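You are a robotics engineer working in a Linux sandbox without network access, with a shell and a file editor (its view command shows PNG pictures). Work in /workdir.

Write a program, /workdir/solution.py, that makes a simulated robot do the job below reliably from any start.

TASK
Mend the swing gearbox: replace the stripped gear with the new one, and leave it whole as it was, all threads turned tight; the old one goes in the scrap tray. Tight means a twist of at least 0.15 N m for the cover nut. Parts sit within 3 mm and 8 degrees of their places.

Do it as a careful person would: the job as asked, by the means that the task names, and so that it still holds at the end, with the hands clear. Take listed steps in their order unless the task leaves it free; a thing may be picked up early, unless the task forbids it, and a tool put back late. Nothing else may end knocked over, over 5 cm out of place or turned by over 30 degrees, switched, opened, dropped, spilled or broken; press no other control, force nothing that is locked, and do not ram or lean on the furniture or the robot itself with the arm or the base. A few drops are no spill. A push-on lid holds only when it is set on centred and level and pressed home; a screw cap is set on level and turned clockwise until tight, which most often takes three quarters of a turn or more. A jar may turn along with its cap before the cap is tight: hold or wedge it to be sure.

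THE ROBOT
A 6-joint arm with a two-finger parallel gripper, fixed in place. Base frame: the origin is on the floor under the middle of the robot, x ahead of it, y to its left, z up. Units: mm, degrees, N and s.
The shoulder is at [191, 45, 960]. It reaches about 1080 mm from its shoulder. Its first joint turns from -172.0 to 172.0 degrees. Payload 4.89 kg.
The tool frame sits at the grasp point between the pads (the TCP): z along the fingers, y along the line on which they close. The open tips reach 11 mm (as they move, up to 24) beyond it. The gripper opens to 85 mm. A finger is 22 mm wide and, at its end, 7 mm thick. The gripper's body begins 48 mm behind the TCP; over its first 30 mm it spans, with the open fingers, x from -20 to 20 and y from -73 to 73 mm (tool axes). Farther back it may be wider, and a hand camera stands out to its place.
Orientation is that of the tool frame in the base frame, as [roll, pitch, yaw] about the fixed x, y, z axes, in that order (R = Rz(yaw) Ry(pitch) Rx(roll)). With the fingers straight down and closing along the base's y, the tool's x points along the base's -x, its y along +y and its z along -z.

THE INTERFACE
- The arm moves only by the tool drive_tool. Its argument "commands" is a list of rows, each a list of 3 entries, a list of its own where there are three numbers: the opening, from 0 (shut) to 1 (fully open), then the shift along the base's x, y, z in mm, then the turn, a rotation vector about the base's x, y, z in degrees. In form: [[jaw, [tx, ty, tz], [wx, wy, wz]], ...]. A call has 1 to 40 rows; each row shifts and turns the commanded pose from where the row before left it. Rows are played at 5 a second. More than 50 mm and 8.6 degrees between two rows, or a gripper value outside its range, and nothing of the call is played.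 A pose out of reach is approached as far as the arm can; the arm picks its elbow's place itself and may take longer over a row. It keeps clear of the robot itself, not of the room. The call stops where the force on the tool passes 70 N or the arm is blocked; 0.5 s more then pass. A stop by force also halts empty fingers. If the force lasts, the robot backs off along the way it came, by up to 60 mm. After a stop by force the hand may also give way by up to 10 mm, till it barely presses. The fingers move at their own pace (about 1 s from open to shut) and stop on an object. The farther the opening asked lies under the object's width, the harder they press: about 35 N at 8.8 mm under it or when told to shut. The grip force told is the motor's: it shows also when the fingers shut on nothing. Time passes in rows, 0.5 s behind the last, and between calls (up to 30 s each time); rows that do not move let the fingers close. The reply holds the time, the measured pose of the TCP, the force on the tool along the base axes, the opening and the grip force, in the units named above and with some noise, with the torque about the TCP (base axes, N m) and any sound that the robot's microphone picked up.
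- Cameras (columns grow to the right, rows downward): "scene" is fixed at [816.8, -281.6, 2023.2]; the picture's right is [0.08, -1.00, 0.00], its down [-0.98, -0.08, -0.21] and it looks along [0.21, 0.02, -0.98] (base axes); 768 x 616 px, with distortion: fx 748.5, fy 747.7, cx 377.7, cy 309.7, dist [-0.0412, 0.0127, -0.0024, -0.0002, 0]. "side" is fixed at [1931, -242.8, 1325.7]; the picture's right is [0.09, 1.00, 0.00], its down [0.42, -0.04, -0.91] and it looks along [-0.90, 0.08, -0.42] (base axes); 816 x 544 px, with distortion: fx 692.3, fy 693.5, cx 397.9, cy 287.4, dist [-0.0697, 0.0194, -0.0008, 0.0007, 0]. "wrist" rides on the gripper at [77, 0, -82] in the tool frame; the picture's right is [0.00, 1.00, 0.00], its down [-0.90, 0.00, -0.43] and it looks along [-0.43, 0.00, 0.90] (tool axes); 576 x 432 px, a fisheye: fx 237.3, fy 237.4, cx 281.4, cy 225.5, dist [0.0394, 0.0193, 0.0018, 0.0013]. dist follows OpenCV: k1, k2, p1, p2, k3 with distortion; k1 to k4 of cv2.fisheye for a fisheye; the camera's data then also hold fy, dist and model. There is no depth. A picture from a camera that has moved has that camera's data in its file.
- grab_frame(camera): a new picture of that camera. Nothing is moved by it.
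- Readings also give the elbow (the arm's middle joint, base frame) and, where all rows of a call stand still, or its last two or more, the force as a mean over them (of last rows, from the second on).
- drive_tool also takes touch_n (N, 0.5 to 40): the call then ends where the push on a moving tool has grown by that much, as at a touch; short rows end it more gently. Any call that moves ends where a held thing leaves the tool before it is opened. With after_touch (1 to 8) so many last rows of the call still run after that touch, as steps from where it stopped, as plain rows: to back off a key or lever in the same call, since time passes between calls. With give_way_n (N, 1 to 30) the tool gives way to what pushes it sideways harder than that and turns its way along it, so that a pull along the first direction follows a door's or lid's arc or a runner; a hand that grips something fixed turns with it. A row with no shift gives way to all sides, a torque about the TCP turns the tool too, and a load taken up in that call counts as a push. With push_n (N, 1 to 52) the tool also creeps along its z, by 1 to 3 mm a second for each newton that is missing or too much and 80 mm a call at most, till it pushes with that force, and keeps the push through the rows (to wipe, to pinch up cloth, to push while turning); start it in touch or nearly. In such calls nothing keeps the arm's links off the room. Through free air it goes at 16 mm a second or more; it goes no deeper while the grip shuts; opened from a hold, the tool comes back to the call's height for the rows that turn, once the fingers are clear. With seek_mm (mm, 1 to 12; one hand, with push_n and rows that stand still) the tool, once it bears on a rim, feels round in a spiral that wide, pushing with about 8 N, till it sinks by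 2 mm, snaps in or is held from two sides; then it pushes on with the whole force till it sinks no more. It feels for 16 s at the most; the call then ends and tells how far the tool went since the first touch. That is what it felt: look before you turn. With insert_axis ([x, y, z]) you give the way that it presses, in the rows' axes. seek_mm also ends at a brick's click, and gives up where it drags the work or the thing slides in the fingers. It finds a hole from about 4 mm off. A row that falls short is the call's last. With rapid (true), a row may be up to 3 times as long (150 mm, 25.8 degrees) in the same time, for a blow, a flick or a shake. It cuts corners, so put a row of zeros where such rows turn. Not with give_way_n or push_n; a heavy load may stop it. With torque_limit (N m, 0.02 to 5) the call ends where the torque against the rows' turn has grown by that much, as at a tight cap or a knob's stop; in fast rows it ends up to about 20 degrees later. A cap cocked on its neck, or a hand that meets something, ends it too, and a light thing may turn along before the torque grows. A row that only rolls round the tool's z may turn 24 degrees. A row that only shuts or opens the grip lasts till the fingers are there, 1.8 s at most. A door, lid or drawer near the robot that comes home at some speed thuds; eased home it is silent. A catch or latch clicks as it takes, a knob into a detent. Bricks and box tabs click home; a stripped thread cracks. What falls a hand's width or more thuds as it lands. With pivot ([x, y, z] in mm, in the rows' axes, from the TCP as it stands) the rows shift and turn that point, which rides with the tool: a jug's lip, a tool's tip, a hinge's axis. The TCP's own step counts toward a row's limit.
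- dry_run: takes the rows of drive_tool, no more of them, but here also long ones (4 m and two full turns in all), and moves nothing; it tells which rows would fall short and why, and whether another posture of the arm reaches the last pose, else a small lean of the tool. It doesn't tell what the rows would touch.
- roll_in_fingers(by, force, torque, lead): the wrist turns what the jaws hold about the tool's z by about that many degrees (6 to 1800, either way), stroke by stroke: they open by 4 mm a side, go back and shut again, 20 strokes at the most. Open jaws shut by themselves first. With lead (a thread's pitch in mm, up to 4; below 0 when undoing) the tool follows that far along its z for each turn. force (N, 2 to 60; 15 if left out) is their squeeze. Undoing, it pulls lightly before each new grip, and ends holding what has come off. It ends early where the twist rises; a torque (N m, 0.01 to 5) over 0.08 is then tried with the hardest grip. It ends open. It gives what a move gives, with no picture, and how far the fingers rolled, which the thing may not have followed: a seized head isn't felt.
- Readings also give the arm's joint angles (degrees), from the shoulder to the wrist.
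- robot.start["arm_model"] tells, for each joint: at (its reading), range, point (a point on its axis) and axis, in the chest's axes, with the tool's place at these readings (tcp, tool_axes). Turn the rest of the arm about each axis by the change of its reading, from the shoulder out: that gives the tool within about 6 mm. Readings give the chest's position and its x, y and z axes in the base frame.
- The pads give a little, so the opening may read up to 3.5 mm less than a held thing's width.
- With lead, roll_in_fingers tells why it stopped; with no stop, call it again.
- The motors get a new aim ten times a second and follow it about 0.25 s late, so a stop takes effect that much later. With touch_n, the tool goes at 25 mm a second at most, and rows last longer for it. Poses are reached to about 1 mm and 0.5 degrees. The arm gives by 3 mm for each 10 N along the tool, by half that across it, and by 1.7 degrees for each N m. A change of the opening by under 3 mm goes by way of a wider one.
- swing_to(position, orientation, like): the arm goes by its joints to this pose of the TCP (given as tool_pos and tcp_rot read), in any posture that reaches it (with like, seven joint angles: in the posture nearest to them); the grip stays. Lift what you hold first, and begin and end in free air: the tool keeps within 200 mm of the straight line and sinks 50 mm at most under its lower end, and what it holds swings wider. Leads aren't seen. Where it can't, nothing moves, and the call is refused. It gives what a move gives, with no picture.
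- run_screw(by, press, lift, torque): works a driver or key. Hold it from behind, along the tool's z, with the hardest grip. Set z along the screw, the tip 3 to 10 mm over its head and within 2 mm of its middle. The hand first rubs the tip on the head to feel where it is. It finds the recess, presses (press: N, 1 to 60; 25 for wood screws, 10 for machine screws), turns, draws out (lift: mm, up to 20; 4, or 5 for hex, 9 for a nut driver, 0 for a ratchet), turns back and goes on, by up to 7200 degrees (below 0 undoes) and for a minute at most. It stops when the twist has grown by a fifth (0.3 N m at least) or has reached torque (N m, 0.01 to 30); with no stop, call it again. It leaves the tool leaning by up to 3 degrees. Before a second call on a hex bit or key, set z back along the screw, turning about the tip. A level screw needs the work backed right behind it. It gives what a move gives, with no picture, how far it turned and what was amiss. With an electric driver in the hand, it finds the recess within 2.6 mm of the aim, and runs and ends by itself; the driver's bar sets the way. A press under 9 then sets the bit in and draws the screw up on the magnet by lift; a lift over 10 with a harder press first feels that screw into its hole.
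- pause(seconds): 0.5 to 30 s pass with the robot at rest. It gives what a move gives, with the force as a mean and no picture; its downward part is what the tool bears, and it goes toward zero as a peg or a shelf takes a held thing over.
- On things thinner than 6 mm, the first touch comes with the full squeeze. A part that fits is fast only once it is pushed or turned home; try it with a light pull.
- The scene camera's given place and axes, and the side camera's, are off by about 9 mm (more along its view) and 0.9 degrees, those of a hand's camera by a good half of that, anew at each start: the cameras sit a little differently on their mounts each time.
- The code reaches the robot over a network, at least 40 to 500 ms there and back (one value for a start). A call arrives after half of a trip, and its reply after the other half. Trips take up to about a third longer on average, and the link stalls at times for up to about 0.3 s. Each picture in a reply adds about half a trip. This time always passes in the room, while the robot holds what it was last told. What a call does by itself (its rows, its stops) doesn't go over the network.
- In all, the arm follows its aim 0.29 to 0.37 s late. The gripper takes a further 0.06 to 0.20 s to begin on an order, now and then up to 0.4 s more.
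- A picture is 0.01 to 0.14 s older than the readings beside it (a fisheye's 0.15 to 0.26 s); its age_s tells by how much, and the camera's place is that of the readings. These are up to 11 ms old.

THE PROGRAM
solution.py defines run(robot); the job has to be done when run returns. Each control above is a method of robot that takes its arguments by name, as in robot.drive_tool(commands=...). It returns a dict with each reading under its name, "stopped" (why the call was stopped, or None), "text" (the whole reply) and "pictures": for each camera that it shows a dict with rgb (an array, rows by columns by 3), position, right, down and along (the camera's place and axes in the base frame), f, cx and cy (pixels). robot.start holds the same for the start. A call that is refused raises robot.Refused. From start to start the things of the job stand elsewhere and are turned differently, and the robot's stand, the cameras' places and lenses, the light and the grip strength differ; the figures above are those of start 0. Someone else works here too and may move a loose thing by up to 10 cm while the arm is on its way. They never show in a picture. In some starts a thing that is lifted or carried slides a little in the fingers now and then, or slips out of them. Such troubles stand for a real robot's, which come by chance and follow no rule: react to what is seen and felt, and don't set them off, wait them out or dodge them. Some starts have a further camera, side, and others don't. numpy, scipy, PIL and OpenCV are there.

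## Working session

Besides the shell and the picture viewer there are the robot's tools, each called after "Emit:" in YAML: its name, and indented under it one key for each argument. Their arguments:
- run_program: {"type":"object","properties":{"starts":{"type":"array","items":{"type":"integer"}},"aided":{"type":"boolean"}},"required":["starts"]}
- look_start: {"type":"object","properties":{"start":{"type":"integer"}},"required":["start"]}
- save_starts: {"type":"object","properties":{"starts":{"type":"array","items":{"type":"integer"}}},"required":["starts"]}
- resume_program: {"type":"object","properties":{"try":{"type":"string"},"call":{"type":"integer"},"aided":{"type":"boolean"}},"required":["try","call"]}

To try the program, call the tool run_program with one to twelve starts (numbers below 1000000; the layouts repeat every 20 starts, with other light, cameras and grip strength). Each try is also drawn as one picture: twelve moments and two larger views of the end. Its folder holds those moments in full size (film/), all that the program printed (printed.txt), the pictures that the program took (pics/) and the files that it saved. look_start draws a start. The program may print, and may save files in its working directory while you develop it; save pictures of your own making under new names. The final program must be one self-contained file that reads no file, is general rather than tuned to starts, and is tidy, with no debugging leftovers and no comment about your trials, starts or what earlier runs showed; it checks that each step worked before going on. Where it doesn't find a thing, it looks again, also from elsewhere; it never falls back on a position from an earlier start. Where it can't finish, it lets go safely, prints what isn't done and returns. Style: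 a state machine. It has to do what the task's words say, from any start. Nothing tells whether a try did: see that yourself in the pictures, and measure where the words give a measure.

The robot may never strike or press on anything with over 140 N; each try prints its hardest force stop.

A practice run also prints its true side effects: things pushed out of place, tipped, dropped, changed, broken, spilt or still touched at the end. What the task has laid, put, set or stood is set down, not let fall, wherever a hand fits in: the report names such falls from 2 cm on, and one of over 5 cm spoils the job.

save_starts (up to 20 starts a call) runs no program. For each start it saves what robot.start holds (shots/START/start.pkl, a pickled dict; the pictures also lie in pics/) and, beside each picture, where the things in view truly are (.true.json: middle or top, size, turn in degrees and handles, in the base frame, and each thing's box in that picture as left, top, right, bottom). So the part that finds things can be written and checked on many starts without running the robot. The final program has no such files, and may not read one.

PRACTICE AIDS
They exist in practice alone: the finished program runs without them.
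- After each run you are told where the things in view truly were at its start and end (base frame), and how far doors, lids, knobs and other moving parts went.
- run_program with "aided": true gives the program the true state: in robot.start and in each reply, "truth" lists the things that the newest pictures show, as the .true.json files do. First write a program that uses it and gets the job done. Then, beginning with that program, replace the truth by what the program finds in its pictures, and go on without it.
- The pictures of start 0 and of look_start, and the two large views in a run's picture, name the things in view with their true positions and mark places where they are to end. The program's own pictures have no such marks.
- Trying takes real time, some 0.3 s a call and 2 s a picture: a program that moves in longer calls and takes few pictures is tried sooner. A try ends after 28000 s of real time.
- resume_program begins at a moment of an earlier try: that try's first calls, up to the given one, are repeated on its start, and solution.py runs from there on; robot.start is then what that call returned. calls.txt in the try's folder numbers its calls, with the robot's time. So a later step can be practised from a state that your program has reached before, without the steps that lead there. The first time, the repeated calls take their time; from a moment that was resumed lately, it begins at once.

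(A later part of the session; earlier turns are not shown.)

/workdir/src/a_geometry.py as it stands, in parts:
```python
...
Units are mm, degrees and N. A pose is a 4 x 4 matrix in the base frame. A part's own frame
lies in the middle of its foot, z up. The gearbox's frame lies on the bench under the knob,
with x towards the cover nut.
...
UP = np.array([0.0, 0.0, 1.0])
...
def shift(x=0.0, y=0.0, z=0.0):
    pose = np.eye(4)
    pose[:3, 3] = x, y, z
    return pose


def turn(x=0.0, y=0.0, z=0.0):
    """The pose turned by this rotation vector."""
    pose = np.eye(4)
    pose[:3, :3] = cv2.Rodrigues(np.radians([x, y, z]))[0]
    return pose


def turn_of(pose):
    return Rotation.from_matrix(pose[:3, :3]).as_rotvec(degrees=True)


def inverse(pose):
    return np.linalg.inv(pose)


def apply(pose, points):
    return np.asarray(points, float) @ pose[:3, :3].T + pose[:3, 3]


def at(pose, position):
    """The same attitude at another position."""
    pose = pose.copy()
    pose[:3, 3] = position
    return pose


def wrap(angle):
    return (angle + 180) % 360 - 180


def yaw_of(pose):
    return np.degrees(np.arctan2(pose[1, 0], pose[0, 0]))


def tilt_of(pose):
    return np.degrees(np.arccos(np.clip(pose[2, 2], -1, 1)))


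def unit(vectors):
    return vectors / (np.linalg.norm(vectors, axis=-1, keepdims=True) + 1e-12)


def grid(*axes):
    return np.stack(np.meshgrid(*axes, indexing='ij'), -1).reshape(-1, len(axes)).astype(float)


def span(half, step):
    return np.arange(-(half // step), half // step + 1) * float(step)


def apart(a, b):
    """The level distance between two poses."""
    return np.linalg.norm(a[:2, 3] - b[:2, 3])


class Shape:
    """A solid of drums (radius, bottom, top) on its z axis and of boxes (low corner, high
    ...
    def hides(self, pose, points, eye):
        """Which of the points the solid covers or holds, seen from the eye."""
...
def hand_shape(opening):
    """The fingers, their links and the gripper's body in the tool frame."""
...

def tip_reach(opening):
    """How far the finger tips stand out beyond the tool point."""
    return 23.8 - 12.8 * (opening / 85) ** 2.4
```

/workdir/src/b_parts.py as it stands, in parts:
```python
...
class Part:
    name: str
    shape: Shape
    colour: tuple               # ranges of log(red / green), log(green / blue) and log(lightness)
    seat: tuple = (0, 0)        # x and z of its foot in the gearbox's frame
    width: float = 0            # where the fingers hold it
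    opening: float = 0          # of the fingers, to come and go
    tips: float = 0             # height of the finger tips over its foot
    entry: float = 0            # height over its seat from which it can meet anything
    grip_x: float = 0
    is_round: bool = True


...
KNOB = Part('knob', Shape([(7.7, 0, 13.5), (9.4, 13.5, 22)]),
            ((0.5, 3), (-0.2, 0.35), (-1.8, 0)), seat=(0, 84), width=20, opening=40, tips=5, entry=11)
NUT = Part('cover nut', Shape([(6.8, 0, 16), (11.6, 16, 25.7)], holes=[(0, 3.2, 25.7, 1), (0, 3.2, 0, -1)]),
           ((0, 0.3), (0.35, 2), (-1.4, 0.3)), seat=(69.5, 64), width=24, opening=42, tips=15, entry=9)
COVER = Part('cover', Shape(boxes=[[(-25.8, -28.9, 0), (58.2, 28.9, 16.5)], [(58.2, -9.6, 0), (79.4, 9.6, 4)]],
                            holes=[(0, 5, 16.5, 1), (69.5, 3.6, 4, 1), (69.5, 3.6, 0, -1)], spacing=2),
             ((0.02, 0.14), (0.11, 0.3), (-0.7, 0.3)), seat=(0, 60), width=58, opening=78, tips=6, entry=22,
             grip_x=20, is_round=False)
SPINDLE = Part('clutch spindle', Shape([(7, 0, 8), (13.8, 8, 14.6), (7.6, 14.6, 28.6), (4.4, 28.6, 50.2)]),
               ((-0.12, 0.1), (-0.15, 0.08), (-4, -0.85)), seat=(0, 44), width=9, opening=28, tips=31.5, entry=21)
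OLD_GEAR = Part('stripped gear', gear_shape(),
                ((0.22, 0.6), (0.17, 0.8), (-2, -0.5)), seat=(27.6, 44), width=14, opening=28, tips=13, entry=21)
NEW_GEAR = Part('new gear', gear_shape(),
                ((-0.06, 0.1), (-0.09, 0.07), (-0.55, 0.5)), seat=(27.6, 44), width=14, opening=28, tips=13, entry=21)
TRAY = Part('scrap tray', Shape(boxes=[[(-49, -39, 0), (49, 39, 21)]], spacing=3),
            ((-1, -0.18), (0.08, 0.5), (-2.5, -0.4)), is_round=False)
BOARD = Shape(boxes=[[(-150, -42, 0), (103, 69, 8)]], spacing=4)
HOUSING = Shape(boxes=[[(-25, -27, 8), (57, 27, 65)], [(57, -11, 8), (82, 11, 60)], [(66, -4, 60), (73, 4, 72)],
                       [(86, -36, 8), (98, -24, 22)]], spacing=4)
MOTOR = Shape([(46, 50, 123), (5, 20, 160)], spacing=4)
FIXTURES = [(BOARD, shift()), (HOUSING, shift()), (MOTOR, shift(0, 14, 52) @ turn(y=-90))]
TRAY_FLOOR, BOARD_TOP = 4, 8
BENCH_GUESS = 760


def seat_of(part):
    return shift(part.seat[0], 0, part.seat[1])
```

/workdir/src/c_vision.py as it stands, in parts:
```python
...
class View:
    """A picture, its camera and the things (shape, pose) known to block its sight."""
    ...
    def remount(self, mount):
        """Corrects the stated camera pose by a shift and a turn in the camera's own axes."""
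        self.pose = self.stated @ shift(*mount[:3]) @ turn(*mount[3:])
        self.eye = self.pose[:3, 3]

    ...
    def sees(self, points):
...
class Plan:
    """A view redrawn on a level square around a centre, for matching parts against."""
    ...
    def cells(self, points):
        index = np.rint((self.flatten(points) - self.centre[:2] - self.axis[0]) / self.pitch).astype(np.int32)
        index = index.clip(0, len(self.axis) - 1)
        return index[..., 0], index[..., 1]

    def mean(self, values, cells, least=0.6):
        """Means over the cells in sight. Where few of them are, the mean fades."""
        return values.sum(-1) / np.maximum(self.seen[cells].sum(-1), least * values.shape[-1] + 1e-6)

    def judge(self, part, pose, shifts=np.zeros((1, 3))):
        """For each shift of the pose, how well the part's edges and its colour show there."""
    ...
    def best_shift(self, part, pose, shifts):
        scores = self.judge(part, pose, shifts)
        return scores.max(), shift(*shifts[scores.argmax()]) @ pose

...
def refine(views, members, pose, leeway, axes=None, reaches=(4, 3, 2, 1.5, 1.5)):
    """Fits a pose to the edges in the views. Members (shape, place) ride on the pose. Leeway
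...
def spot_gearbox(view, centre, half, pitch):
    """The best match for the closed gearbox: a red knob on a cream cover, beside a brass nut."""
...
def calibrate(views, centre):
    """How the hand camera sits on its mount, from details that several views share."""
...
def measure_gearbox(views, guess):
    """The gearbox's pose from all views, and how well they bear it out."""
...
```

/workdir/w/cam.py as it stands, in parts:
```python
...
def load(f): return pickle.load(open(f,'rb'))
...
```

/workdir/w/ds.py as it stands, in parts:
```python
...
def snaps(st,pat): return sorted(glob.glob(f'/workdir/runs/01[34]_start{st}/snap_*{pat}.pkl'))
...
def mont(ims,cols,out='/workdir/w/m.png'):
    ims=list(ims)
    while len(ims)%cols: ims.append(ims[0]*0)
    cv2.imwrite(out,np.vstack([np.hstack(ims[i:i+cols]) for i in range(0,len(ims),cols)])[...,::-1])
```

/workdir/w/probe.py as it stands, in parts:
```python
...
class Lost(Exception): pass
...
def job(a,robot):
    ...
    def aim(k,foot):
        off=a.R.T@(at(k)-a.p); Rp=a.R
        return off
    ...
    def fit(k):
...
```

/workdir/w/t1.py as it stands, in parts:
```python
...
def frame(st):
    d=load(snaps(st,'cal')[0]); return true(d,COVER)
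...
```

View /workdir/w/m.png

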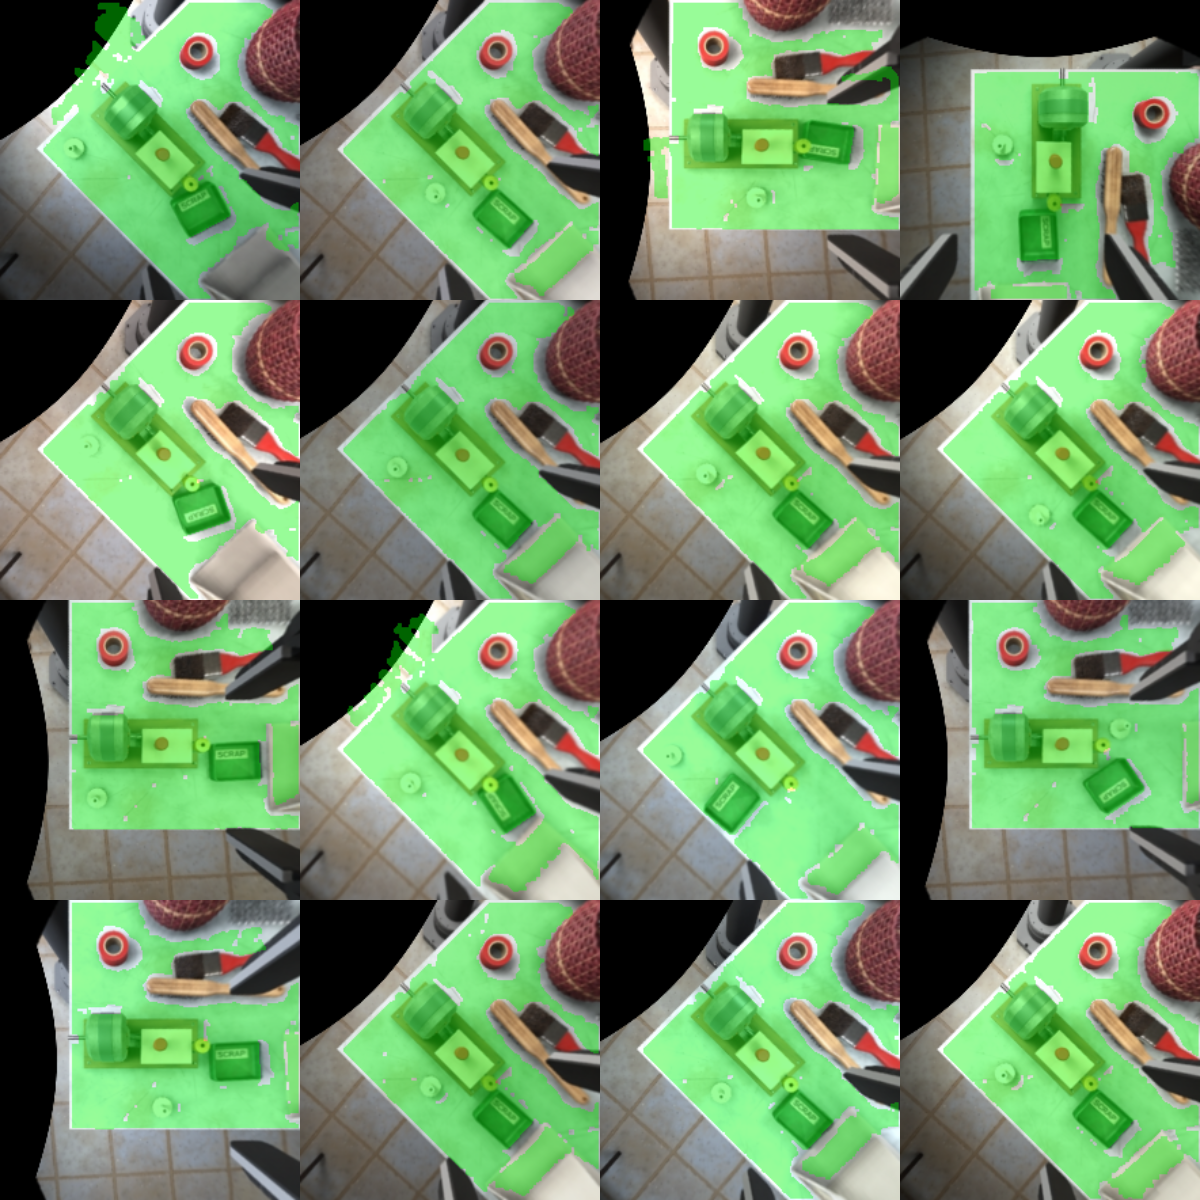

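```bash
cd /workdir; grep -h "stopped\|heard" runs/013_start0/log.txt | sed 's/^.*\[\(.mean force[^]]*\]., \)\?//' | cut -c1-220 | sed 's/[0-9]\+/N/g' | sort | uniq -c | sort -rn | head -20; grep -v '^      ' runs/013_start0/log.txt | grep -A14 "nut_above" | cut -c1-420;  grep -v '^      ' runs/013_start0/log.txt | grep -A8 "SNAP 15" | cut -c1-420; python -c "
import pickle;d=pickle.load(open('shots/0/start.pkl','rb'));print(d.keys());print(d['arm_model']);print(d['chest position'],d['chest axes'])"
```

```text
     10 "stopped in row N: the force on the tool changed by as much as was asked; the commanded pose now lies on the row's line, as far along as the tool got"]
      2 N.N, N.N, -N.N]', 'stopped in row N: it sank and bears again, or is held from two sides; the commanded pose is now the measured one']
      1 -N.N, N.N, -N.N]', 'stopped in row N: it sank and bears again, or is held from two sides; the commanded pose is now the measured one']
      1 'heard: snap', "stopped in row N: the force on the tool changed by as much as was asked; the commanded pose now lies on the row's line, as far along as the tool got"]
      1 'heard: pop']
      1 'fingers rolled: N.N', 'strokes: N', 'stopped: the twist at the wrist rose to the torque asked for']
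      1 'fingers rolled: -N.N', 'strokes: N', 'stopped: it has come off its thread and is still held']
SNAP 68 nut_above
insert t 500.8 p [ 69.9   0.4 869.3] h -179.9 F [-0.2, 1.3, -0.5] op 23.5 34.7 j -22.2 -67.3 [-22.2 -67.3  92.7] ["stopped in row 7: the force on the tool changed by as much as was asked; the commanded pose now lies on the row's line, as far along as the tool got"]
seek t 505.6 p [ 69.7   0.6 869.1] h -179.7 F [0.9, -0.6, 0.7] op 23.5 35.0 j -22.2 -67.6 [-22.2 -67.5  95.9] ['mean force: [-1.35, 0.86, 7.02]', 'the tool went since the first touch: [-0.3, 0.0, -0.2]', 'stopped in row 3: it sank and bears again, or is held from two sides; the commanded pose is now the measured one']
seek t 519.7 p [ 70.    0.4 866.6] h -177.7 F [0.5, 0.2, 0.5] op 22.8 34.3 j -22.5 -69.8 [-22.5 -69.8  96.1] ['mean force: [0.08, -0.47, 7.15]', 'the tool went since the first touch: [0.5, 0.3, -2.3]', 'stopped in row 3: it sank and bears again, or is held from two sides; the commanded pose is now the measured one']
SNAP 69 nut_in
start t 522.1 p [ 69.   -0.2 866.1] h 62.4 F [-5.2, -5.3, 3.9] op 22.8 34.8 j -22.0 50.7 [-22.   50.6  96.6] []
roll t 588.5 p [ 69.5   0.4 863.2] h -37.2 F [0.5, -1.2, 0.1] op 34.7 0.1 j -22.1 150.1 [-22.1 150.1  93.4] ['mean force: [-0.08, 0.22, -0.17]', 'fingers rolled: 1000.0', 'strokes: 7']
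roll t 653.3 p [ 69.7   0.1 860.8] h -37.5 F [-0.1, -0.4, 0.5] op 34.7 0.0 j -22.1 150.4 [-22.1 150.4  91.5] ['mean force: [-0.02, -0.06, 0.15]', 'fingers rolled: 900.0', 'strokes: 6']
roll t 683.7 p [ 69.4   0.3 860.7] h 7.2 F [-1.0, -0.5, -0.6] op 34.7 0.0 j -22.0 105.8 [-22.  105.8  94.2] ['mean force: [0.37, 0.0, 0.11]', 'fingers rolled: 173.0', 'strokes: 3', 'stopped: the twist at the wrist rose to the torque asked for']
grip t 685.2 p [ 69.4   0.3 860.7] h 7.2 F [-0.2, 0.6, 0.0] op 44.2 0.2 j -22.0 105.8 [-22.  105.8  94.2] ['mean force: [-0.03, 0.15, -0.16]']
 t 686.7 p [ 68.8   0.1 904.9] h 7.2 F [-0.4, 0.6, -0.6] op 44.2 0.0 j -22.0 105.8 [-22.  105.8  84.3] []
 t 692.2 p [ 89.9   0.9 904.7] h 179.9 F [0.4, -0.8, 0.1] op 44.2 0.0 j -21.0 -65.9 [-21.  -65.9  75. ] ['mean force: [0.02, 0.16, -0.05]']
SNAP 70 nut_fitted
over t 695.4 p [-133.1  124.6  904.5] h 179.9 F [0.2, -0.5, -0.1] op 42.0 0.1 j -35.3 -80.2 [-35.4 -80.3 283.7] ['mean force: [-0.7, -0.18, 0.05]']
SNAP 71 knob_over
SNAP 15 nut_grip
roll t 128.2 p [ 69.4   0.9 865.3] h -99.7 F [-0.3, -0.1, 0.2] op 35.5 0.1 j -22.4 -147.7 [ -22.4 -147.7   96.3] ['mean force: [-0.08, -0.25, -0.01]', 'fingers rolled: -800.0', 'strokes: 5']
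roll t 192.7 p [ 69.7   0.8 867. ] h -100.0 F [0.5, 0.2, 0.1] op 35.5 0.0 j -22.2 -147.3 [ -22.2 -147.2   92.6] ['mean force: [0.09, 0.03, 0.13]', 'fingers rolled: -720.0', 'strokes: 5']
roll t 254.1 p [ 69.3   0.4 873.8] h -100.3 F [0.2, 0.0, -0.4] op 23.3 34.7 j -22.2 -146.9 [ -22.1 -146.8   89.8] ['fingers rolled: -720.0', 'strokes: 5', 'stopped: it has come off its thread and is still held']
grip t 255.1 p [ 69.3   0.4 873.8] h -100.3 F [-0.4, -0.7, -0.9] op 23.3 34.8 j -22.2 -146.9 [ -22.1 -146.8   89.8] ['mean force: [-0.04, 0.12, -0.51]']
SNAP 16 nut_off
pull t 257.5 p [ 69.9   0.8 885.8] h -100.3 F [-0.1, -0.5, -1.0] op 23.3 34.8 j -22.1 -146.8 [ -22.1 -146.8   87.2] []
lift t 259.2 p [ 69.7   0.8 906. ] h -100.3 F [0.2, -0.4, -0.2] op 23.3 35.1 j -22.1 -146.8 [ -22.1 -146.8   82.3] ['mean force: [-0.23, -0.09, -0.22]']
SNAP 17 nut_lifted
dict_keys(['stopped', 'text', 'time', 'tool_pos', 'tcp_rot', 'force', 'wrist_torque', 'opening', 'grasp_force', 'joint angles', 'elbow', 'chest position', 'chest axes', 'pictures', 'arm_model'])
{'at': [-71.09, -2.85, 0.0, 99.14, 96.3, 90.01, -71.1], 'range': [[-170.0, 170.0], [-95.0, 112.0], [0.0, 0.0], [2.0, 164.0], [-66.0, 273.0], [-170.0, 170.0], [-175.0, 175.0]], 'point': [[60.0, 0.0, 0.0], [190.6, 44.7, 0.0], [190.6, 44.7, 0.0], [59.8, 22.3, 424.5], [186.1, -346.4, 381.5], [306.2, -305.2, 381.5], [338.6, -399.8, 281.5]], 'axis': [[0.0, 0.0, 1.0], [0.946, 0.3241, 0.0], [0.0, 0.0, 0.0], [0.946, 0.3241, 0.0], [-0.946, -0.3241, 0.0], [-0.3241, 0.946, -0.0001], [-0.0001, -0.0002, -1.0]], 'slides': [False, False, False, False, False, False, False], 'tcp': [338.6, -399.8, 139.5], 'tool_axes': [[-1.0, -0.0002, 0.0001], [-0.0002, 1.0, -0.0002], [-0.0001, -0.0002, -1.0]]}
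[-0.1, 0.2, 959.9] [[1.0, 0.0002, 0.0], [-0.0002, 1.0, 0.0], [0.0, 0.0, 1.0]]
```

```bash
cd /workdir/src; python - <<'E'
p='a_geometry.py'; s=open(p).read()
s=s.replace('''def wrap(angle):''','''def raised(pose, by):
    return shift(z=by) @ pose


def pointing_down(heading, lean=0, roll=0):
    """The tool's attitude with its camera towards the heading. Leaning below zero lowers the camera."""
    return turn(z=heading) @ turn(x=180) @ turn(y=lean) @ turn(x=roll)


def heading_of(tool):
    return np.degrees(np.arctan2(tool[1, 1], tool[0, 1])) + 90


def wrap(angle):''')
s=s.replace('''def tip_reach(opening):''','''def hand_points(opening):
    """Points all over the hand, its camera and the wrist in the tool frame."""
    behind = Shape([(48, -290, -150)], [[(20, -25, -110), (100, 25, -62)]], spacing=14)
    return np.vstack([hand_shape(opening).wire[::2, :3], behind.wire[:, :3]])


def tip_reach(opening):''')
open(p,'w').write(s)
p='b_parts.py'; s=open(p).read()
s=s.replace("opening=42, tips=15,","opening=42, tips=16.5,")
s=s.replace('''HOUSING = Shape(boxes=[[(-25, -27, 8), (57, 27, 65)], [(57, -11, 8), (82, 11, 60)], [(66, -4, 60), (73, 4, 72)],
                       [(86''','''HOUSING = Shape(boxes=[[(-25, -27, 8), (57, 27, 65)], [(57, -11, 8), (82, 11, 60)], [(66, -4, 60), (73, 4, 72)],
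                       [(86''')
s=s.replace('''    return shift(part.seat[0], 0, part.seat[1])''','''    return shift(part.seat[0], 0, part.seat[1])


def grasp_of(part, heading=180, lean=0):
    """The tool's pose in the frame of the part that it holds."""
    return shift(part.grip_x, 0, part.tips + 8) @ pointing_down(heading, lean) @ shift(z=8 - tip_reach(part.width))''')
open(p,'w').write(s)
E
cat > d_bench.py <<'E'


# ---------------------------------------------------------------- the arm

class Slipped(Exception):
    """The held part has left the fingers."""


class Blocked(Exception):
    """The hand met something on a way that should have been free."""


class Failed(Exception):
    """The job cannot go on."""


class Arm:
    """Moves the tool to poses in the base frame and watches over what it holds."""
    STILL = [0, 0, 0], [0, 0, 0]

    def __init__(self, robot):
        self.robot = robot
        self.chest = shift(*robot.start['chest position'])
        self.chest[:3, :3] = np.transpose(robot.start['chest axes'])
        self.mount = np.zeros(6)
        self.held = None
        self.read(robot.start)
        self.jaw = min(self.opening, 85)

    def read(self, reply):
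        self.pose = shift(*reply['tool_pos'])
        self.pose[:3, :3] = Rotation.from_euler('xyz', reply['tcp_rot'], degrees=True).as_matrix()
        self.aim = self.pose
        self.opening = reply['opening']
        if self.held and not self.grips(self.held):
            self.held = None
            raise Slipped
        return reply

    def grips(self, part):
        return abs(self.opening - part.width) < 3.5

    def posture(self, tool):
        """The first and the last joint's angle for a pose, and the reach left over."""
        tool = inverse(self.chest) @ tool
        wrist = tool[:3, 3] - 242 * tool[:3, 2] - (60, 0, 0)
        first = np.arctan2(wrist[1], wrist[0]) - np.arcsin(134 / max(np.hypot(*wrist[:2]), 134))
        side = np.array([-np.sin(first), np.cos(first), 0])
        spare = 817 - np.linalg.norm(wrist - 134 * side - 100 * unit(np.cross(tool[:3, 2], side)))
        return np.degrees(first), wrap(np.degrees(first) + 180 - heading_of(tool)), spare

    def reaches(self, tool, headroom=0):
        first, last, spare = self.posture(raised(tool, headroom))
        return abs(first) < 160 and abs(last) < 160 and 3 < spare < 560

    def way(self, start, goal, shares):
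        """Poses between two, turning the way round that the last joint allows."""
        (first, last, _), (first2, last2, _) = self.posture(start), self.posture(goal)
        swing = (first2 - first) - (last2 - last)
        rest = turn_of(turn(z=-swing) @ goal @ inverse(start))
        return [at(turn(z=swing * share) @ turn(*rest * share) @ start, (start + share * (goal - start))[:3, 3])
                for share in shares]

    def drive(self, rows, **options):
        return self.read(self.robot.drive_tool(commands=[[self.jaw / 85, *row] for row in rows], **options))

    def move(self, goal, speed=120, rest=0, **options):
        """Goes straight to the goal. Tells whether it got there without being stopped."""
        start = at(self.pose, self.aim[:3, 3])
        angle = 20 * np.linalg.norm(turn_of(self.way(start, goal, [0.05])[0] @ inverse(start)))
        count = max(np.linalg.norm((goal - start)[:3, 3]) / (speed / 5), angle / 7.5, 1)
        if 'touch_n' in options:
            shares = np.linspace(0, 1, int(np.ceil(count)) + 1)
        else:
            shares = np.linspace(0, 1, int(np.ceil(1.25 * count)) + 1)
            shares -= 0.25 * np.sin(2 * np.pi * shares) / (2 * np.pi)
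        poses = self.way(start, goal, shares)
        rows = [((b - a)[:3, 3].tolist(), turn_of(b @ inverse(a)).tolist()) for a, b in zip(poses, poses[1:])]
        rows += [self.STILL] * rest
        for first in range(0, len(rows), 40):
            if self.drive(rows[first:first + 40], **options)['stopped']:
                return False
        if np.linalg.norm((goal - self.pose)[:3, 3]) < 6:
            self.aim = at(goal, (0.6 * goal + 0.4 * self.pose)[:3, 3])
        return True

    def go(self, goal, speed=120, rest=0):
        if not self.move(goal, speed, rest):
            raise Blocked

    def line_up(self, goal):
        """Goes to the goal as closely as the arm can."""
        for _ in range(3):
            self.go(goal, speed=40, rest=2)
            if np.linalg.norm((goal - self.pose)[:3, 3]) < 0.6:
                break
            self.aim = self.pose

    def set_jaw(self, opening):
        self.held, self.jaw = None, opening
        self.drive([self.STILL])

    def press(self, force, **options):
        return self.drive([self.STILL] * 3, push_n=force, **options)

    def roll(self, **options):
        self.held = None
        reply = self.read(self.robot.roll_in_fingers(**options))
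        self.jaw = min(self.opening, 85)
        return reply['stopped'] or ''

    def look(self):
        picture = self.robot.grab_frame(camera='wrist')['pictures']['wrist']
        return View(picture, self.mount, [(hand_shape(self.opening), self.pose)])


# ---------------------------------------------------------------- the workplace

class Bench:
    """A map of the bench around the gearbox: where it is bare, and where clutter or its edge is."""
    HALF, PITCH, CLUTTER_HEIGHT = 330, 3, 45

    def __init__(self, views, centre, known):
        self.centre = centre
        votes = sights = 0
        for view in views:
            plan = Plan(view, centre, self.HALF, self.PITCH)
            seen = plan.seen.ravel() & (np.linalg.norm(plan.points - view.eye, axis=1) < 1.9 * (view.eye - centre)[2])
            for shape, pose in known:
                seen &= ~shape.hides(pose, plan.points + 0.5 * UP, view.eye)
            seen = seen.reshape(plan.seen.shape)
            votes, sights = votes + (self.plain(plan) & seen), sights + seen
        beside = np.min([shape.distance(pose, plan.points) for shape, pose in known], axis=0).reshape(seen.shape) < 12
        bare = (((votes >= 0.7 * sights) & (votes >= 2)) | beside).astype(np.uint8)
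        _, patches, sizes, _ = cv2.connectedComponentsWithStats(1 - bare)
        bare[sizes[patches, cv2.CC_STAT_AREA] < 25] = 1
        _, regions = cv2.connectedComponents(cv2.morphologyEx(bare, cv2.MORPH_OPEN, np.ones((5, 5))), connectivity=4)
        bare = (regions == regions[tuple(np.array(bare.shape) // 2)]).astype(np.uint8)
        bare[[0, -1]] = bare[:, [0, -1]] = 0
        inside, outside = (cv2.distanceTransform(mask, cv2.DIST_L2, 5) for mask in (bare, 1 - bare))
        self.margins = (inside - outside) * self.PITCH

    @staticmethod
    def plain(plan):
        """The cells that show an even, light grey."""
        warm, cool, light = plan.hues.transpose(2, 0, 1)
        rough = cv2.morphologyEx(light, cv2.MORPH_GRADIENT, np.ones((3, 3)))
        return (np.abs(warm) < 0.1) & (np.abs(cool) < 0.1) & (light > -0.6) & (rough < 0.12)

    def margin(self, points):
        """The level distance from each point to the nearest clutter or edge."""
        index = np.rint((points[..., :2] - self.centre[:2] + self.HALF) / self.PITCH).astype(int)
        index = index.clip(0, len(self.margins) - 1)
        return self.margins[index[..., 0], index[..., 1]]

    def distance(self, points):
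        return np.maximum(self.margin(points), points[..., 2] - self.centre[2] - self.CLUTTER_HEIGHT)


class Workplace:
    """Where the things are, and where that leaves room for the hand and for parts."""
    LEANS = 0, -7, -13, -19, -25

    def __init__(self, arm, gearbox):
        self.arm, self.gearbox = arm, gearbox
        self.level = gearbox[2, 3]
        self.places = {part: self.seat(part) for part in (KNOB, NUT, COVER, SPINDLE, OLD_GEAR)}
        self.bench = None
        self.taken = []

    def seat(self, part):
        return self.gearbox @ seat_of(part)

    def is_seated(self, part):
        return part in self.places and np.array_equal(self.places[part], self.seat(part))

    def things(self, but=()):
        return ([(shape, self.gearbox @ place) for shape, place in FIXTURES]
                + [(part.shape, pose) for part, pose in self.places.items() if part not in but])

    def clearance(self, points, but=()):
        return np.min([shape.distance(pose, points).min(-1) for shape, pose in self.things(but)], axis=0)

    def rate(self, tools, part, but=(), headroom=HOVER):
        """How much room the hand has at each pose, with minus infinity where it cannot be."""
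        hand = np.array([apply(tool, HAND_POINTS[part]) for tool in tools])
        known = self.clearance(hand, (part, *but))
        fits = (known > 1) & (hand[..., 2].min(1) > self.level + 1.5)
        fits &= [self.arm.reaches(tool, headroom) for tool in tools]
        return np.where(fits, np.minimum(known, 14) + 0.4 * np.minimum(self.bench.distance(hand).min(1), 12), -np.inf)

    def plan_grasp(self, part, goal=None):
        """The tool's pose for taking the part, leaning only where the place or the goal calls for it."""
        pose = self.places[part]
        if self.is_seated(part):
            return self.plan_seating(part, inverse(grasp_of(part)))
        leans = [lean for lean in self.LEANS
                 if goal is None or self.plan_tray(part, inverse(grasp_of(part, lean=lean))) is not None]
        turns = span(180, 15) if part.is_round else (0, 180)
        for choice in grid(turns, leans), grid(turns, self.LEANS):
            tools = [pose @ grasp_of(part, 180 + by, lean) for by, lean in choice]
            if tools:
                scores = self.rate(tools, part) - np.abs(choice) @ (0.03, 0.3) - 8 * (choice[:, 1] != 0)
                if scores.max() > -np.inf:
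                    return tools[scores.argmax()]
        return None

    def plan_seating(self, part, hold):
        """The tool's pose with the held part at its seat, the camera over the motor if it can be."""
        tool = self.seat(part) @ inverse(hold)
        turns = [0]
        if part.is_round:
            turns = yaw_of(self.gearbox) - heading_of(tool) + np.array([180, 0])
        for by in turns:
            tool = self.seat(part) @ turn(z=by) @ inverse(hold)
            if tilt_of(tool @ turn(x=180)) < 6 and self.arm.reaches(tool, HOVER):
                return tool
        return None

    def plan_set_down(self, part, hold, spot, but=()):
        """The best pose of the tool with the held part standing at the spot, and its rating."""
        turns = span(180, 15) if part.is_round else np.array([0, 180])
        tools = [spot @ turn(z=by) @ inverse(hold) for by in turns]
        askew = np.abs([wrap(heading_of(tool) - yaw_of(self.gearbox) - 180) for tool in tools])
        scores = self.rate(tools, part, but) - 0.05 * askew
        return scores.max(), tools[scores.argmax()]

    def plan_tray(self, part, hold):
        score, tool = self.plan_set_down(part, hold, raised(self.places[TRAY], TRAY_FLOOR), but=[TRAY])
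        return tool if score > -np.inf else None

    def plan_parking(self, part, hold):
        """The tool's pose with the held part on a bare spot near the gearbox, where it can be
        taken again from straight above. The best spot for the cover is kept free for it."""
        others = self.things([part]) + self.taken
        if part is not COVER and self.is_seated(COVER):
            cover_hold = inverse(grasp_of(COVER))
            tool = self.plan_parking(COVER, cover_hold)
            if tool is not None:
                others.append((COVER.shape, tool @ cover_hold))
        spots = [self.gearbox @ shift(x, y) for x, y in grid(span(200, 8), span(200, 8))]
        spots = [spot for spot in spots if self.arm.reaches(spot @ grasp_of(part), 2 * HOVER)]
        outline = np.array([apply(spot, part.shape.wire[::8, :3] * (1, 1, 0) + UP * 4) for spot in spots])
        margin = self.bench.margin(outline).min(1)
        room = np.min([shape.distance(pose, outline).min(1) for shape, pose in others], axis=0)
        far = np.linalg.norm(outline.mean(1) - apply(self.gearbox, (10, 0, 0)), axis=1)
        scores = np.minimum(margin, 26) + np.minimum(room, 32) - 0.06 * far
        best = -np.inf, None
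        for index in [k for k in np.argsort(-scores) if margin[k] > 6 and room[k] > 6][:40]:
            if scores[index] + 19 > best[0]:
                score, tool = self.plan_set_down(part, hold, spots[index])
                best = max(best, (score + scores[index], tool), key=lambda item: item[0])
        return best[1]

    def plan_travel(self, start, goal, points):
        """Poses over the start and over the goal, no higher than these points of the hand and its
        load need to pass between them."""
        height = min(start[2, 3], goal[2, 3])
        while True:
            ends = [raised(pose, max(height - pose[2, 3], 0)) for pose in (start, goal)]
            way = self.arm.way(*ends, np.linspace(0, 1, 4 + int(apart(start, goal) / 12))[1:])
            swept = np.vstack([apply(pose, points) for pose in way])
            if min(self.clearance(swept) - 9, self.bench.distance(swept).min() - 3) > 0 or height > self.level + 190:
                return ends
            height += 6
E
cat > f_job.py <<'E'


# ---------------------------------------------------------------- the job

BENCH, SCRAP, SEAT = 'on the bench', 'in the scrap tray', 'at its seat'
STEPS = [(KNOB, BENCH), (NUT, BENCH), (COVER, BENCH), (SPINDLE, BENCH), (OLD_GEAR, SCRAP),
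         (NEW_GEAR, SEAT), (SPINDLE, SEAT), (COVER, SEAT), (NUT, SEAT), (KNOB, SEAT)]

# The hand over the gearbox while surveying: x, y, z, heading, lean, roll.
SURVEY = [(20, -30, 240, 180, 0, 0), (30, 0, 155, 180, 0, 20), (20, 0, 165, 135, -20, 0), (20, -30, 200, 90, 0, 0),
          (30, 0, 155, 180, 0, -20), (20, 0, 155, 225, 20, 0), (20, 10, 155, 270, 0, 0), (30, 0, 145, 180, 0, 0)]
# The hand while looking for a lost thing: x, y, z, heading.
LOOKOUTS = [(30, -90, 150, 180), (30, 90, 150, 180), (110, -60, 160, 225), (110, 70, 160, 135), (-70, -90, 160, 135),
            (-70, 110, 160, 225), (20, 0, 240, 180), (20, 0, 240, 90), (20, 0, 240, 270)]
NUT_TORQUE = 0.25
MOST_TRIES = 8


class Job:
    """The state machine. Each state is a method that returns the next state."""

    def __init__(self, robot):
        self.robot, self.arm = robot, Arm(robot)
        self.work = None
        self.steps = list(STEPS)
        self.tries = 0
        self.hold = None            # the held part's pose in the tool frame
        self.target = None          # the tool's pose for the next grasp or set-down
        self.bound = None           # where the held part is going now
        self.mistaken = []          # places where the part was thought to be and was not

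    @property
    def part(self):
        return self.steps[0][0]

    def run(self):
        state = self.find_gearbox
        while state:
            try:
                state = state()
            except Slipped:
                print(f'The {self.part.name} slipped out of the fingers.')
                state = self.recover
            except Blocked:
                print('The hand met something.')
                state = self.back_off
            except (Failed, self.robot.Refused) as trouble:
                print(f'Stopping: {trouble}')
                state = self.give_up()

    # ---- finding the way about

    def find_gearbox(self):
        """Spots the gearbox from afar and makes sure of it from above."""
        arm = self.arm
        travel_height = max(arm.pose[2, 3], BENCH_GUESS + 300)
        for pictures, level in self.distant_looks(travel_height):
            centre = np.r_[apply(arm.chest, (350, 0, 0))[:2], level]
            sightings = [spot_gearbox(View(picture), centre, 1000, 2) for picture in pictures]
            for score, guess in sorted(sightings, key=lambda item: -item[0]):
                if score < 0.25:
                    break
                above = guess @ shift(*SURVEY[0][:3]) @ pointing_down(180)
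                arm.go(at(arm.pose, (*arm.pose[:2, 3], travel_height)), speed=170)
                arm.go(at(above, (*above[:2, 3], travel_height)), speed=170)
                arm.go(above, rest=2)
                score, guess = spot_gearbox(arm.look(), guess[:3, 3], 200, 1.5)
                if score > 0.42:
                    self.work = Workplace(arm, guess)
                    return self.survey
        raise Failed('the gearbox was not found')

    def distant_looks(self, height):
        """Pictures to search, each time with a guess of the bench's height."""
        pictures = self.robot.start['pictures']
        yield [pictures['scene']], BENCH_GUESS
        yield [picture for camera, picture in pictures.items() if camera != 'scene'], BENCH_GUESS
        for bearing in (-70, 0, 70):
            lookout = self.arm.chest @ turn(z=bearing) @ shift(560) @ pointing_down(180, -15)
            self.arm.go(at(lookout, (*lookout[:2, 3], height + 40)), speed=170, rest=2)
            fresh = [self.robot.grab_frame(camera=camera)['pictures'][camera] for camera in ('scene', 'wrist')]
            for level in BENCH_GUESS + np.array([0, 70, -70]):
                yield fresh, level

    def survey(self):
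        """Calibrates the hand camera, measures the gearbox and maps the bench."""
        self.count_try()
        arm, guess = self.arm, self.work.gearbox
        views = []
        for x, y, z, *attitude in SURVEY:
            tool = guess @ shift(x, y, z + 8 * (self.tries - 1)) @ pointing_down(*attitude)
            if abs(arm.posture(tool)[1]) > 165:
                tool = tool @ turn(z=180)
            arm.go(tool, speed=150, rest=2)
            views.append(arm.look())
        mount = calibrate(views, guess[:3, 3] + 5 * UP)
        if mount is None:
            return self.survey
        arm.mount = mount
        for view in views:
            view.remount(mount)
        score, gearbox = measure_gearbox(views, guess)
        work = self.work = Workplace(arm, gearbox)
        if score < 0.6:
            return self.survey
        for thing in TRAY, NEW_GEAR:
            for view in views[0], views[3], views[6]:
                if self.find(thing, view, views, apply(gearbox, (30, 0, 0)), 250):
                    break
        work.bench = Bench(views, gearbox[:3, 3], work.things())
        self.tries = 0
        return self.approach

    def find(self, thing, view, views, centre, half):
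        """Searches one view for a loose thing and keeps the find that all views bear out best."""
        work = self.work
        yaws = [0] if thing.is_round else range(0, 180 if thing is TRAY else 360, 8)
        attitudes = [work.gearbox @ turn(z=yaw) for yaw in yaws]
        best = 0.5, None
        for guess in Plan(view, np.r_[centre[:2], work.level + 10], half).search(thing, attitudes, 8):
            pose = refine(views, [(thing.shape, np.eye(4))], guess, (5, 5, 0, 0, 0, 0 if thing.is_round else 8))
            middle = apply(pose, thing.shape.middle)
            scores = [Plan(other, middle, thing.shape.radius + 40).judge(thing, pose)[0]
                      for other in views if other.sees(middle[None])[0]]
            if scores and all(apart(pose, wrong) > 6 for wrong in self.mistaken):
                best = max(best, (np.mean(scores), pose), key=lambda item: item[0])
        if best[1] is not None:
            work.places[thing] = best[1]
        return best[1] is not None

    def search(self, thing):
        """Looks for a thing from one place after another."""
        work = self.work
        work.places.pop(thing, None)
        views = []
        for x, y, z, heading in LOOKOUTS:
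            lookout = work.gearbox @ shift(x, y, z) @ pointing_down(heading)
            if self.arm.reaches(lookout):
                self.travel(lookout)
                views.append(self.look())
                if len(views) > 1 and any(self.find(thing, view, views, view.eye, 250) for view in views[-2:]):
                    return
        raise Failed(f'the {thing.name} was not found')

    def confirm(self, thing):
        """Looks whether a thing is where it is thought to be, and measures it anew."""
        work, view = self.work, self.look()
        pose = work.places[thing]
        plan = Plan(view, apply(pose, thing.shape.middle), thing.shape.radius + 90)
        if apart(pose, work.seat(thing)) < 2 and pose[2, 3] > work.level + 30:
            _, pose = plan.best_shift(thing, work.seat(thing), grid([0], [0], np.arange(-2, thing.entry + 4)))
            score, pose = fit(plan, thing, pose, (0.5, 0.5, 3, 0, 0, 0))
            if pose[2, 3] - work.seat(thing)[2, 3] < thing.play:
                pose = work.seat(thing)
        else:
            _, pose = plan.best_shift(thing, pose, grid(span(12, 1.5), span(12, 1.5), [0]))
            score, pose = fit(plan, thing, pose, (5, 5, 0, 0, 0, 0 if thing.is_round else 8))
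        if score > 0.42:
            work.places[thing] = pose
        else:
            del work.places[thing]
        return score > 0.42 or self.find(thing, view, [view], pose[:3, 3], 130)

    def look(self):
        view = self.arm.look()
        if self.arm.held:
            view.blinds.append((self.arm.held.shape, self.arm.pose @ self.hold))
        return view

    def travel(self, goal):
        """Goes up, across and down, no higher than is needed."""
        arm = self.arm
        points = hand_points(max(arm.opening, arm.jaw))
        if arm.held:
            points = np.vstack([points, apply(self.hold, arm.held.shape.wire[::4, :3])])
        speed = 90 if arm.held else 150
        if apart(arm.pose, goal) > 4 or np.linalg.norm(turn_of(goal @ inverse(arm.pose))) > 4:
            for pose in self.work.plan_travel(arm.pose, goal, points):
                if np.abs(pose - arm.pose).max() > 1 and not np.allclose(pose, goal):
                    arm.go(pose, speed)
        arm.go(goal, speed, rest=2)

    def count_try(self):
        self.tries += 1
        if self.tries > MOST_TRIES:
            raise Failed('too many tries')

    # ---- taking a part

    def approach(self):
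        """Brings the open hand over the part, until the part is seen right under it."""
        self.count_try()
        part, work = self.part, self.work
        if self.steps[0][1] == SCRAP and TRAY not in work.places:
            self.search(TRAY)
        if part not in work.places:
            self.search(part)
        self.arm.jaw = part.opening
        expected = work.places[part]
        self.travel(raised(self.choose_grasp(), HOVER))
        if not self.confirm(part):
            print(f'The {part.name} is not where it was.')
            self.mistaken.append(expected)
            return self.approach
        self.target = self.choose_grasp()
        if apart(self.target, self.arm.pose) > 5 or np.linalg.norm(turn_of(self.target @ inverse(self.arm.pose))) > 20:
            return self.approach
        return self.grasp

    def choose_grasp(self):
        tool = self.work.plan_grasp(self.part, TRAY if self.steps[0][1] == SCRAP else None)
        if tool is None:
            raise Failed(f'the hand cannot get at the {self.part.name}')
        return tool

    def grasp(self):
        part, arm, work = self.part, self.arm, self.work
        arm.line_up(raised(self.target, HOVER - 6))
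        if arm.move(self.target, speed=20, touch_n=6):
            arm.set_jaw(0)
        if arm.jaw or not arm.grips(part):
            print(f'The fingers missed the {part.name}.')
            arm.set_jaw(part.opening)
            return self.back_off
        self.mistaken.clear()
        self.hold = inverse(arm.pose) @ work.places[part]
        self.hold[1, 3] = 0
        if part is NUT and apart(work.places[NUT], work.seat(NUT)) < 2:
            return self.unscrew
        return self.lift

    def unscrew(self):
        for _ in range(6):
            if 'come off' in self.arm.roll(by=-1800, force=30, lead=-1):
                self.arm.set_jaw(0)
                self.hold = inverse(grasp_of(NUT))
                return self.lift
        return self.back_off

    def lift(self):
        """Draws the part straight up until it is clear."""
        part, arm = self.part, self.arm
        seated = apart(self.work.places[part], self.work.seat(part)) < 5
        arm.held = part
        del self.work.places[part]
        if seated and not arm.move(raised(arm.pose, part.entry + 6), speed=12, touch_n=30):
            raise Failed(f'the {part.name} does not come out')
        arm.go(raised(arm.aim, 6 if seated else 16), speed=40, rest=2)
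        self.measure_hold()
        return self.carry

    def measure_hold(self):
        """Sees how far the part has slid in the fingers."""
        part, arm = self.arm.held, self.arm
        pose = arm.pose @ self.hold
        plan = Plan(arm.look(), apply(pose, part.shape.middle), part.shape.radius + 50)
        _, pose = plan.best_shift(part, pose, grid([0], [0], np.arange(-14, 6, 0.7)))
        score, pose = fit(plan, part, pose, (0.3, 0, 4, 0, 0.7, 0), arm.pose)
        if score > 0.3:
            self.hold = inverse(arm.pose) @ pose

    # ---- putting it in its place

    def carry(self):
        """Takes the part over its goal, or over a spot on the bench if this hold does not serve the goal."""
        self.count_try()
        part, work = self.part, self.work
        self.bound, self.target = self.steps[0][1], None
        if self.bound == SEAT:
            self.target = work.plan_seating(part, self.hold)
        elif self.bound == SCRAP:
            if TRAY not in work.places:
                self.search(TRAY)
            self.target = work.plan_tray(part, self.hold)
        if self.target is None:
            self.bound, self.target = BENCH, work.plan_parking(part, self.hold)
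        if self.target is None:
            raise Failed(f'there is no room for the {part.name}')
        self.travel(raised(self.target, part.entry + 14 if self.bound == SEAT else 36))
        if self.bound == SCRAP:
            expected = work.places[TRAY]
            if not self.confirm(TRAY) or apart(expected, work.places[TRAY]) > 6:
                return self.carry
        goal = self.target @ self.hold
        self.measure_hold()
        self.target = goal @ inverse(self.hold)
        return self.insert if self.bound == SEAT else self.set_down

    def set_down(self):
        arm = self.arm
        goal = self.target @ self.hold
        touched = not arm.move(raised(self.target, -5), speed=11, touch_n=3)
        self.measure_hold()
        if touched and abs((arm.pose @ self.hold - goal)[2, 3]) < 3:
            self.work.places[self.part] = at(goal, (*(arm.pose @ self.hold)[:2, 3], goal[2, 3]))
            return self.release
        print(f'The {self.part.name} cannot stand there.')
        self.work.taken.append((self.part.shape, goal))
        arm.go(raised(self.target, 36), speed=40)
        return self.carry

    def height_over_seat(self):
        return (self.arm.pose @ self.hold - self.work.seat(self.part))[2, 3]

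    def insert(self):
        """Lowers the part onto its seat, feeling for the way in where it bears too early."""
        part, arm = self.part, self.arm
        arm.line_up(raised(self.target, part.entry + 4))
        arm.move(raised(self.target, -4), speed=8, touch_n=3)
        for feel in {}, dict(seek_mm=4, insert_axis=[0, 0, -1]), dict(seek_mm=6, insert_axis=[0, 0, -1]):
            arm.press(12 if part is KNOB else 8, **feel)
            self.measure_hold()
            if self.height_over_seat() < (6 if part is NUT else part.play):
                self.work.places[part] = self.work.seat(part)
                return self.screw_on if part is NUT else self.release
        print(f'The {part.name} did not go in.')
        arm.go(raised(arm.pose, part.entry + 14 - self.height_over_seat()), speed=20)
        return self.carry

    def screw_on(self):
        arm = self.arm
        arm.drive([([0, 0, 0], [0, 0, -20])] * 6, push_n=5, torque_limit=0.15)
        for _ in range(6):
            if 'twist' in arm.roll(by=1800, force=25, lead=1, torque=NUT_TORQUE):
                break
        return self.release

    def release(self):
        part, arm = self.part, self.arm
        arm.set_jaw(part.opening)
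        arm.go(raised(arm.pose, HOVER), speed=40, rest=2)
        return self.verify

    def verify(self):
        """Goes on to the next step only if the part is seen where this one wants it."""
        (part, goal), work = self.steps[0], self.work
        if not self.confirm(part) or self.bound != goal or (goal == SEAT and not work.is_seated(part)):
            return self.approach
        print(f'The {part.name} is {goal}.')
        self.steps.pop(0)
        self.tries = 0
        return self.approach if self.steps else self.finish

    # ---- trouble and the end

    def recover(self):
        self.arm.set_jaw(self.part.opening)
        self.work.places.pop(self.part, None)
        self.arm.go(raised(self.arm.pose, 20), rest=2)
        view = self.look()
        self.find(self.part, view, [view], self.arm.pose[:3, 3], 150)
        return self.approach

    def back_off(self):
        self.count_try()
        self.arm.move(raised(self.arm.pose, HOVER), speed=40)
        if self.work is None:
            return self.find_gearbox
        if self.work.bench is None:
            return self.survey
        return self.carry if self.arm.held else self.approach

    def give_up(self):
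        for part, goal in self.steps:
            print(f'Not done: the {part.name} {goal}.')

    def finish(self):
        self.arm.go(raised(self.arm.pose, 70))
        print('The gearbox is mended.')


def run(robot):
    Job(robot).run()
E
python - <<'E'
p='/workdir/src/b_parts.py'; s=open(p).read()
s=s.replace('''    grip_x: float = 0
''','''    play: float = 3             # how far over its seat it may seem when it is home
    grip_x: float = 0
''')
s=s.replace('''BENCH_GUESS = 760
''','''BENCH_GUESS = 760
HOVER = 32                      # how far over a grasp the open hand is clear of the part
HAND_POINTS = {part: hand_points(part.opening) for part in (KNOB, NUT, COVER, SPINDLE, OLD_GEAR, NEW_GEAR)}
''')
s=s.replace("width=14, opening=28, tips=13, entry=21)","width=14, opening=28, tips=13, entry=21,\n                play=4.5)")
open(p,'w').write(s)
E
cat > /workdir/w/harness.py <<'E'


# ======== development harness
import pickle as _pk, time as _tm
np.set_printoptions(suppress=True,precision=1,linewidth=200)
_TN={KNOB:'swing knob',NUT:'cover nut',COVER:'gearbox cover',SPINDLE:'clutch spindle',OLD_GEAR:'stripped gear',NEW_GEAR:'new gear',TRAY:'scrap tray'}
class _Robot:
    def __init__(s,r):
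        s.r=r; s.start=r.start; s.Refused=r.Refused; s.f=open('log.txt','w'); s.job=None; s.truth={}; s.n=0; s.calls=0; s.state=''; s.last=r.start; s.take(r.start)
    def take(s,rep):
        tr=rep.get('truth',[])
        if isinstance(tr,dict): tr=tr.get('things',[])
        s.seen=[t['name'] for t in tr]
        for t in tr: s.truth[t['name']]=t
    def G(s,p):
        w=s.job and s.job.work
        return apply(inverse(w.gearbox),p) if w else np.array(p)
    def say(s,*a): print(*a,file=s.f); s.f.flush()
    def __getattr__(s,name):
        def call(**k):
            rep=getattr(s.r,name)(**k); s.calls+=1
            if name=='grab_frame':
                s.take(rep); s.n+=1; j=s.job
                d=dict(pic=rep['pictures'][k['camera']],tool=j.arm.pose,opening=j.arm.opening,truth=dict(s.truth),seen=s.seen,mount=j.arm.mount,G=j.work and j.work.gearbox,places={p.name:q for p,q in j.work.places.items()} if j.work else {},hold=j.hold,part=j.steps and j.part.name)
                _pk.dump(d,open(f'snap_{s.n:03d}_{s.state}.pkl','wb')); s.say('   ',s.calls,'SNAP',s.n); return rep
            if 'tool_pos' not in rep: return rep
            s.last=rep
            extra=[l for l in rep['text'].split('\n') if l.split(':')[0] not in ('time','tool_pos','tcp_rot','force','wrist_torque','opening','grasp_force','joint angles','elbow','chest position','chest axes',"joints allow a turn about the tool's z of")]
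            R=np.eye(4); R[:3,:3]=Rotation.from_euler('xyz',rep['tcp_rot'],degrees=True).as_matrix()
            y=yaw_of(s.job.work.gearbox) if s.job.work else 0
            o={a:b for a,b in k.items() if a!='commands'}
            s.say('   ',s.calls,name[:5],len(k.get('commands',[])),o or '','t',rep['time'],'p',s.G(rep['tool_pos']),'h %.0f/%.0f'%(wrap(heading_of(R)-y),tilt_of(R@turn(x=180))),'F',rep['force'],'op',rep['opening'],'j7',rep['joint angles'][-1],[e[:75] for e in extra] or '')
            return rep
        return call
    def true(s,part):
        t=s.truth.get(_TN[part])
        if not t: return None
        T=shift(*t['centre'][:2],t['foot_top_z'][0]-.8)@turn(z=t['yaw'])
        return (T@shift(-26.7) if part is COVER else T),t['tilt']
    def cmp(s,part,pose):
        t=s.true(part); o=f'{s.G(pose[:3,3])} tilt {tilt_of(pose):.1f}'
        if t: o+=f' err {s.G(pose[:3,3])-s.G(t[0][:3,3])} truetilt {t[1]}'
        return o
def run(robot):
    R=_Robot(robot); job=Job(R); R.job=job
    def state(name):
        f=getattr(job,name)
        def g():
            R.state=name; R.say('==',name,job.steps and job.part.name,'try',job.tries,'cpu %.0f'%_tm.process_time()); return f()
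        setattr(job,name,g)
    for n in _STATES:
        if hasattr(job,n): state(n)
    def after(name,fn):
        f=getattr(job,name)
        def g(*a,**k):
            r=f(*a,**k); fn(r,*a); return r
        setattr(job,name,g)
    after('confirm',lambda r,t,*a:R.say('  confirm',t.name,r,t in job.work.places and R.cmp(t,job.work.places[t])))
    after('find',lambda r,t,*a:R.say('  find',t.name,r,t in job.work.places and R.cmp(t,job.work.places[t])))
    after('measure_hold',lambda r:R.say('  hold',(job.hold@grasp_of(job.part))[:3,3],R.cmp(job.part,job.arm.pose@job.hold)))
    g=globals(); f0=g['fit']
    def fit2(*a,**k):
        r=f0(*a,**k); R.say('      fit',a[1].name,round(r[0],2)); return r
    g['fit']=fit2
    if '_dev' in g: g['_dev'](job,R)
    job.run(); print('time',R.last['time'],'cpu %.0f'%_tm.process_time(),'pics',R.n,'calls',R.calls)
_STATES='find_gearbox survey approach grasp unscrew lift carry set_down insert screw_on tighten release verify recover back_off give_up finish inspect'.split()
E
cat > /workdir/w/build.sh <<'E'
#!/bin/bash
cd /workdir; cat src/*.py > solution.py
for f in "$@"; do cat w/$f.py >> solution.py; done
python -m py_compile solution.py && wc -l solution.py; rm -rf __pycache__
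E
chmod +x /workdir/w/build.sh; /workdir/w/build.sh harness
cd /workdir/w; cat > t10.py <<'E'
from ds import *
F=load('fits.pkl'); ims=[]
class Rb: pass
for st in range(16):
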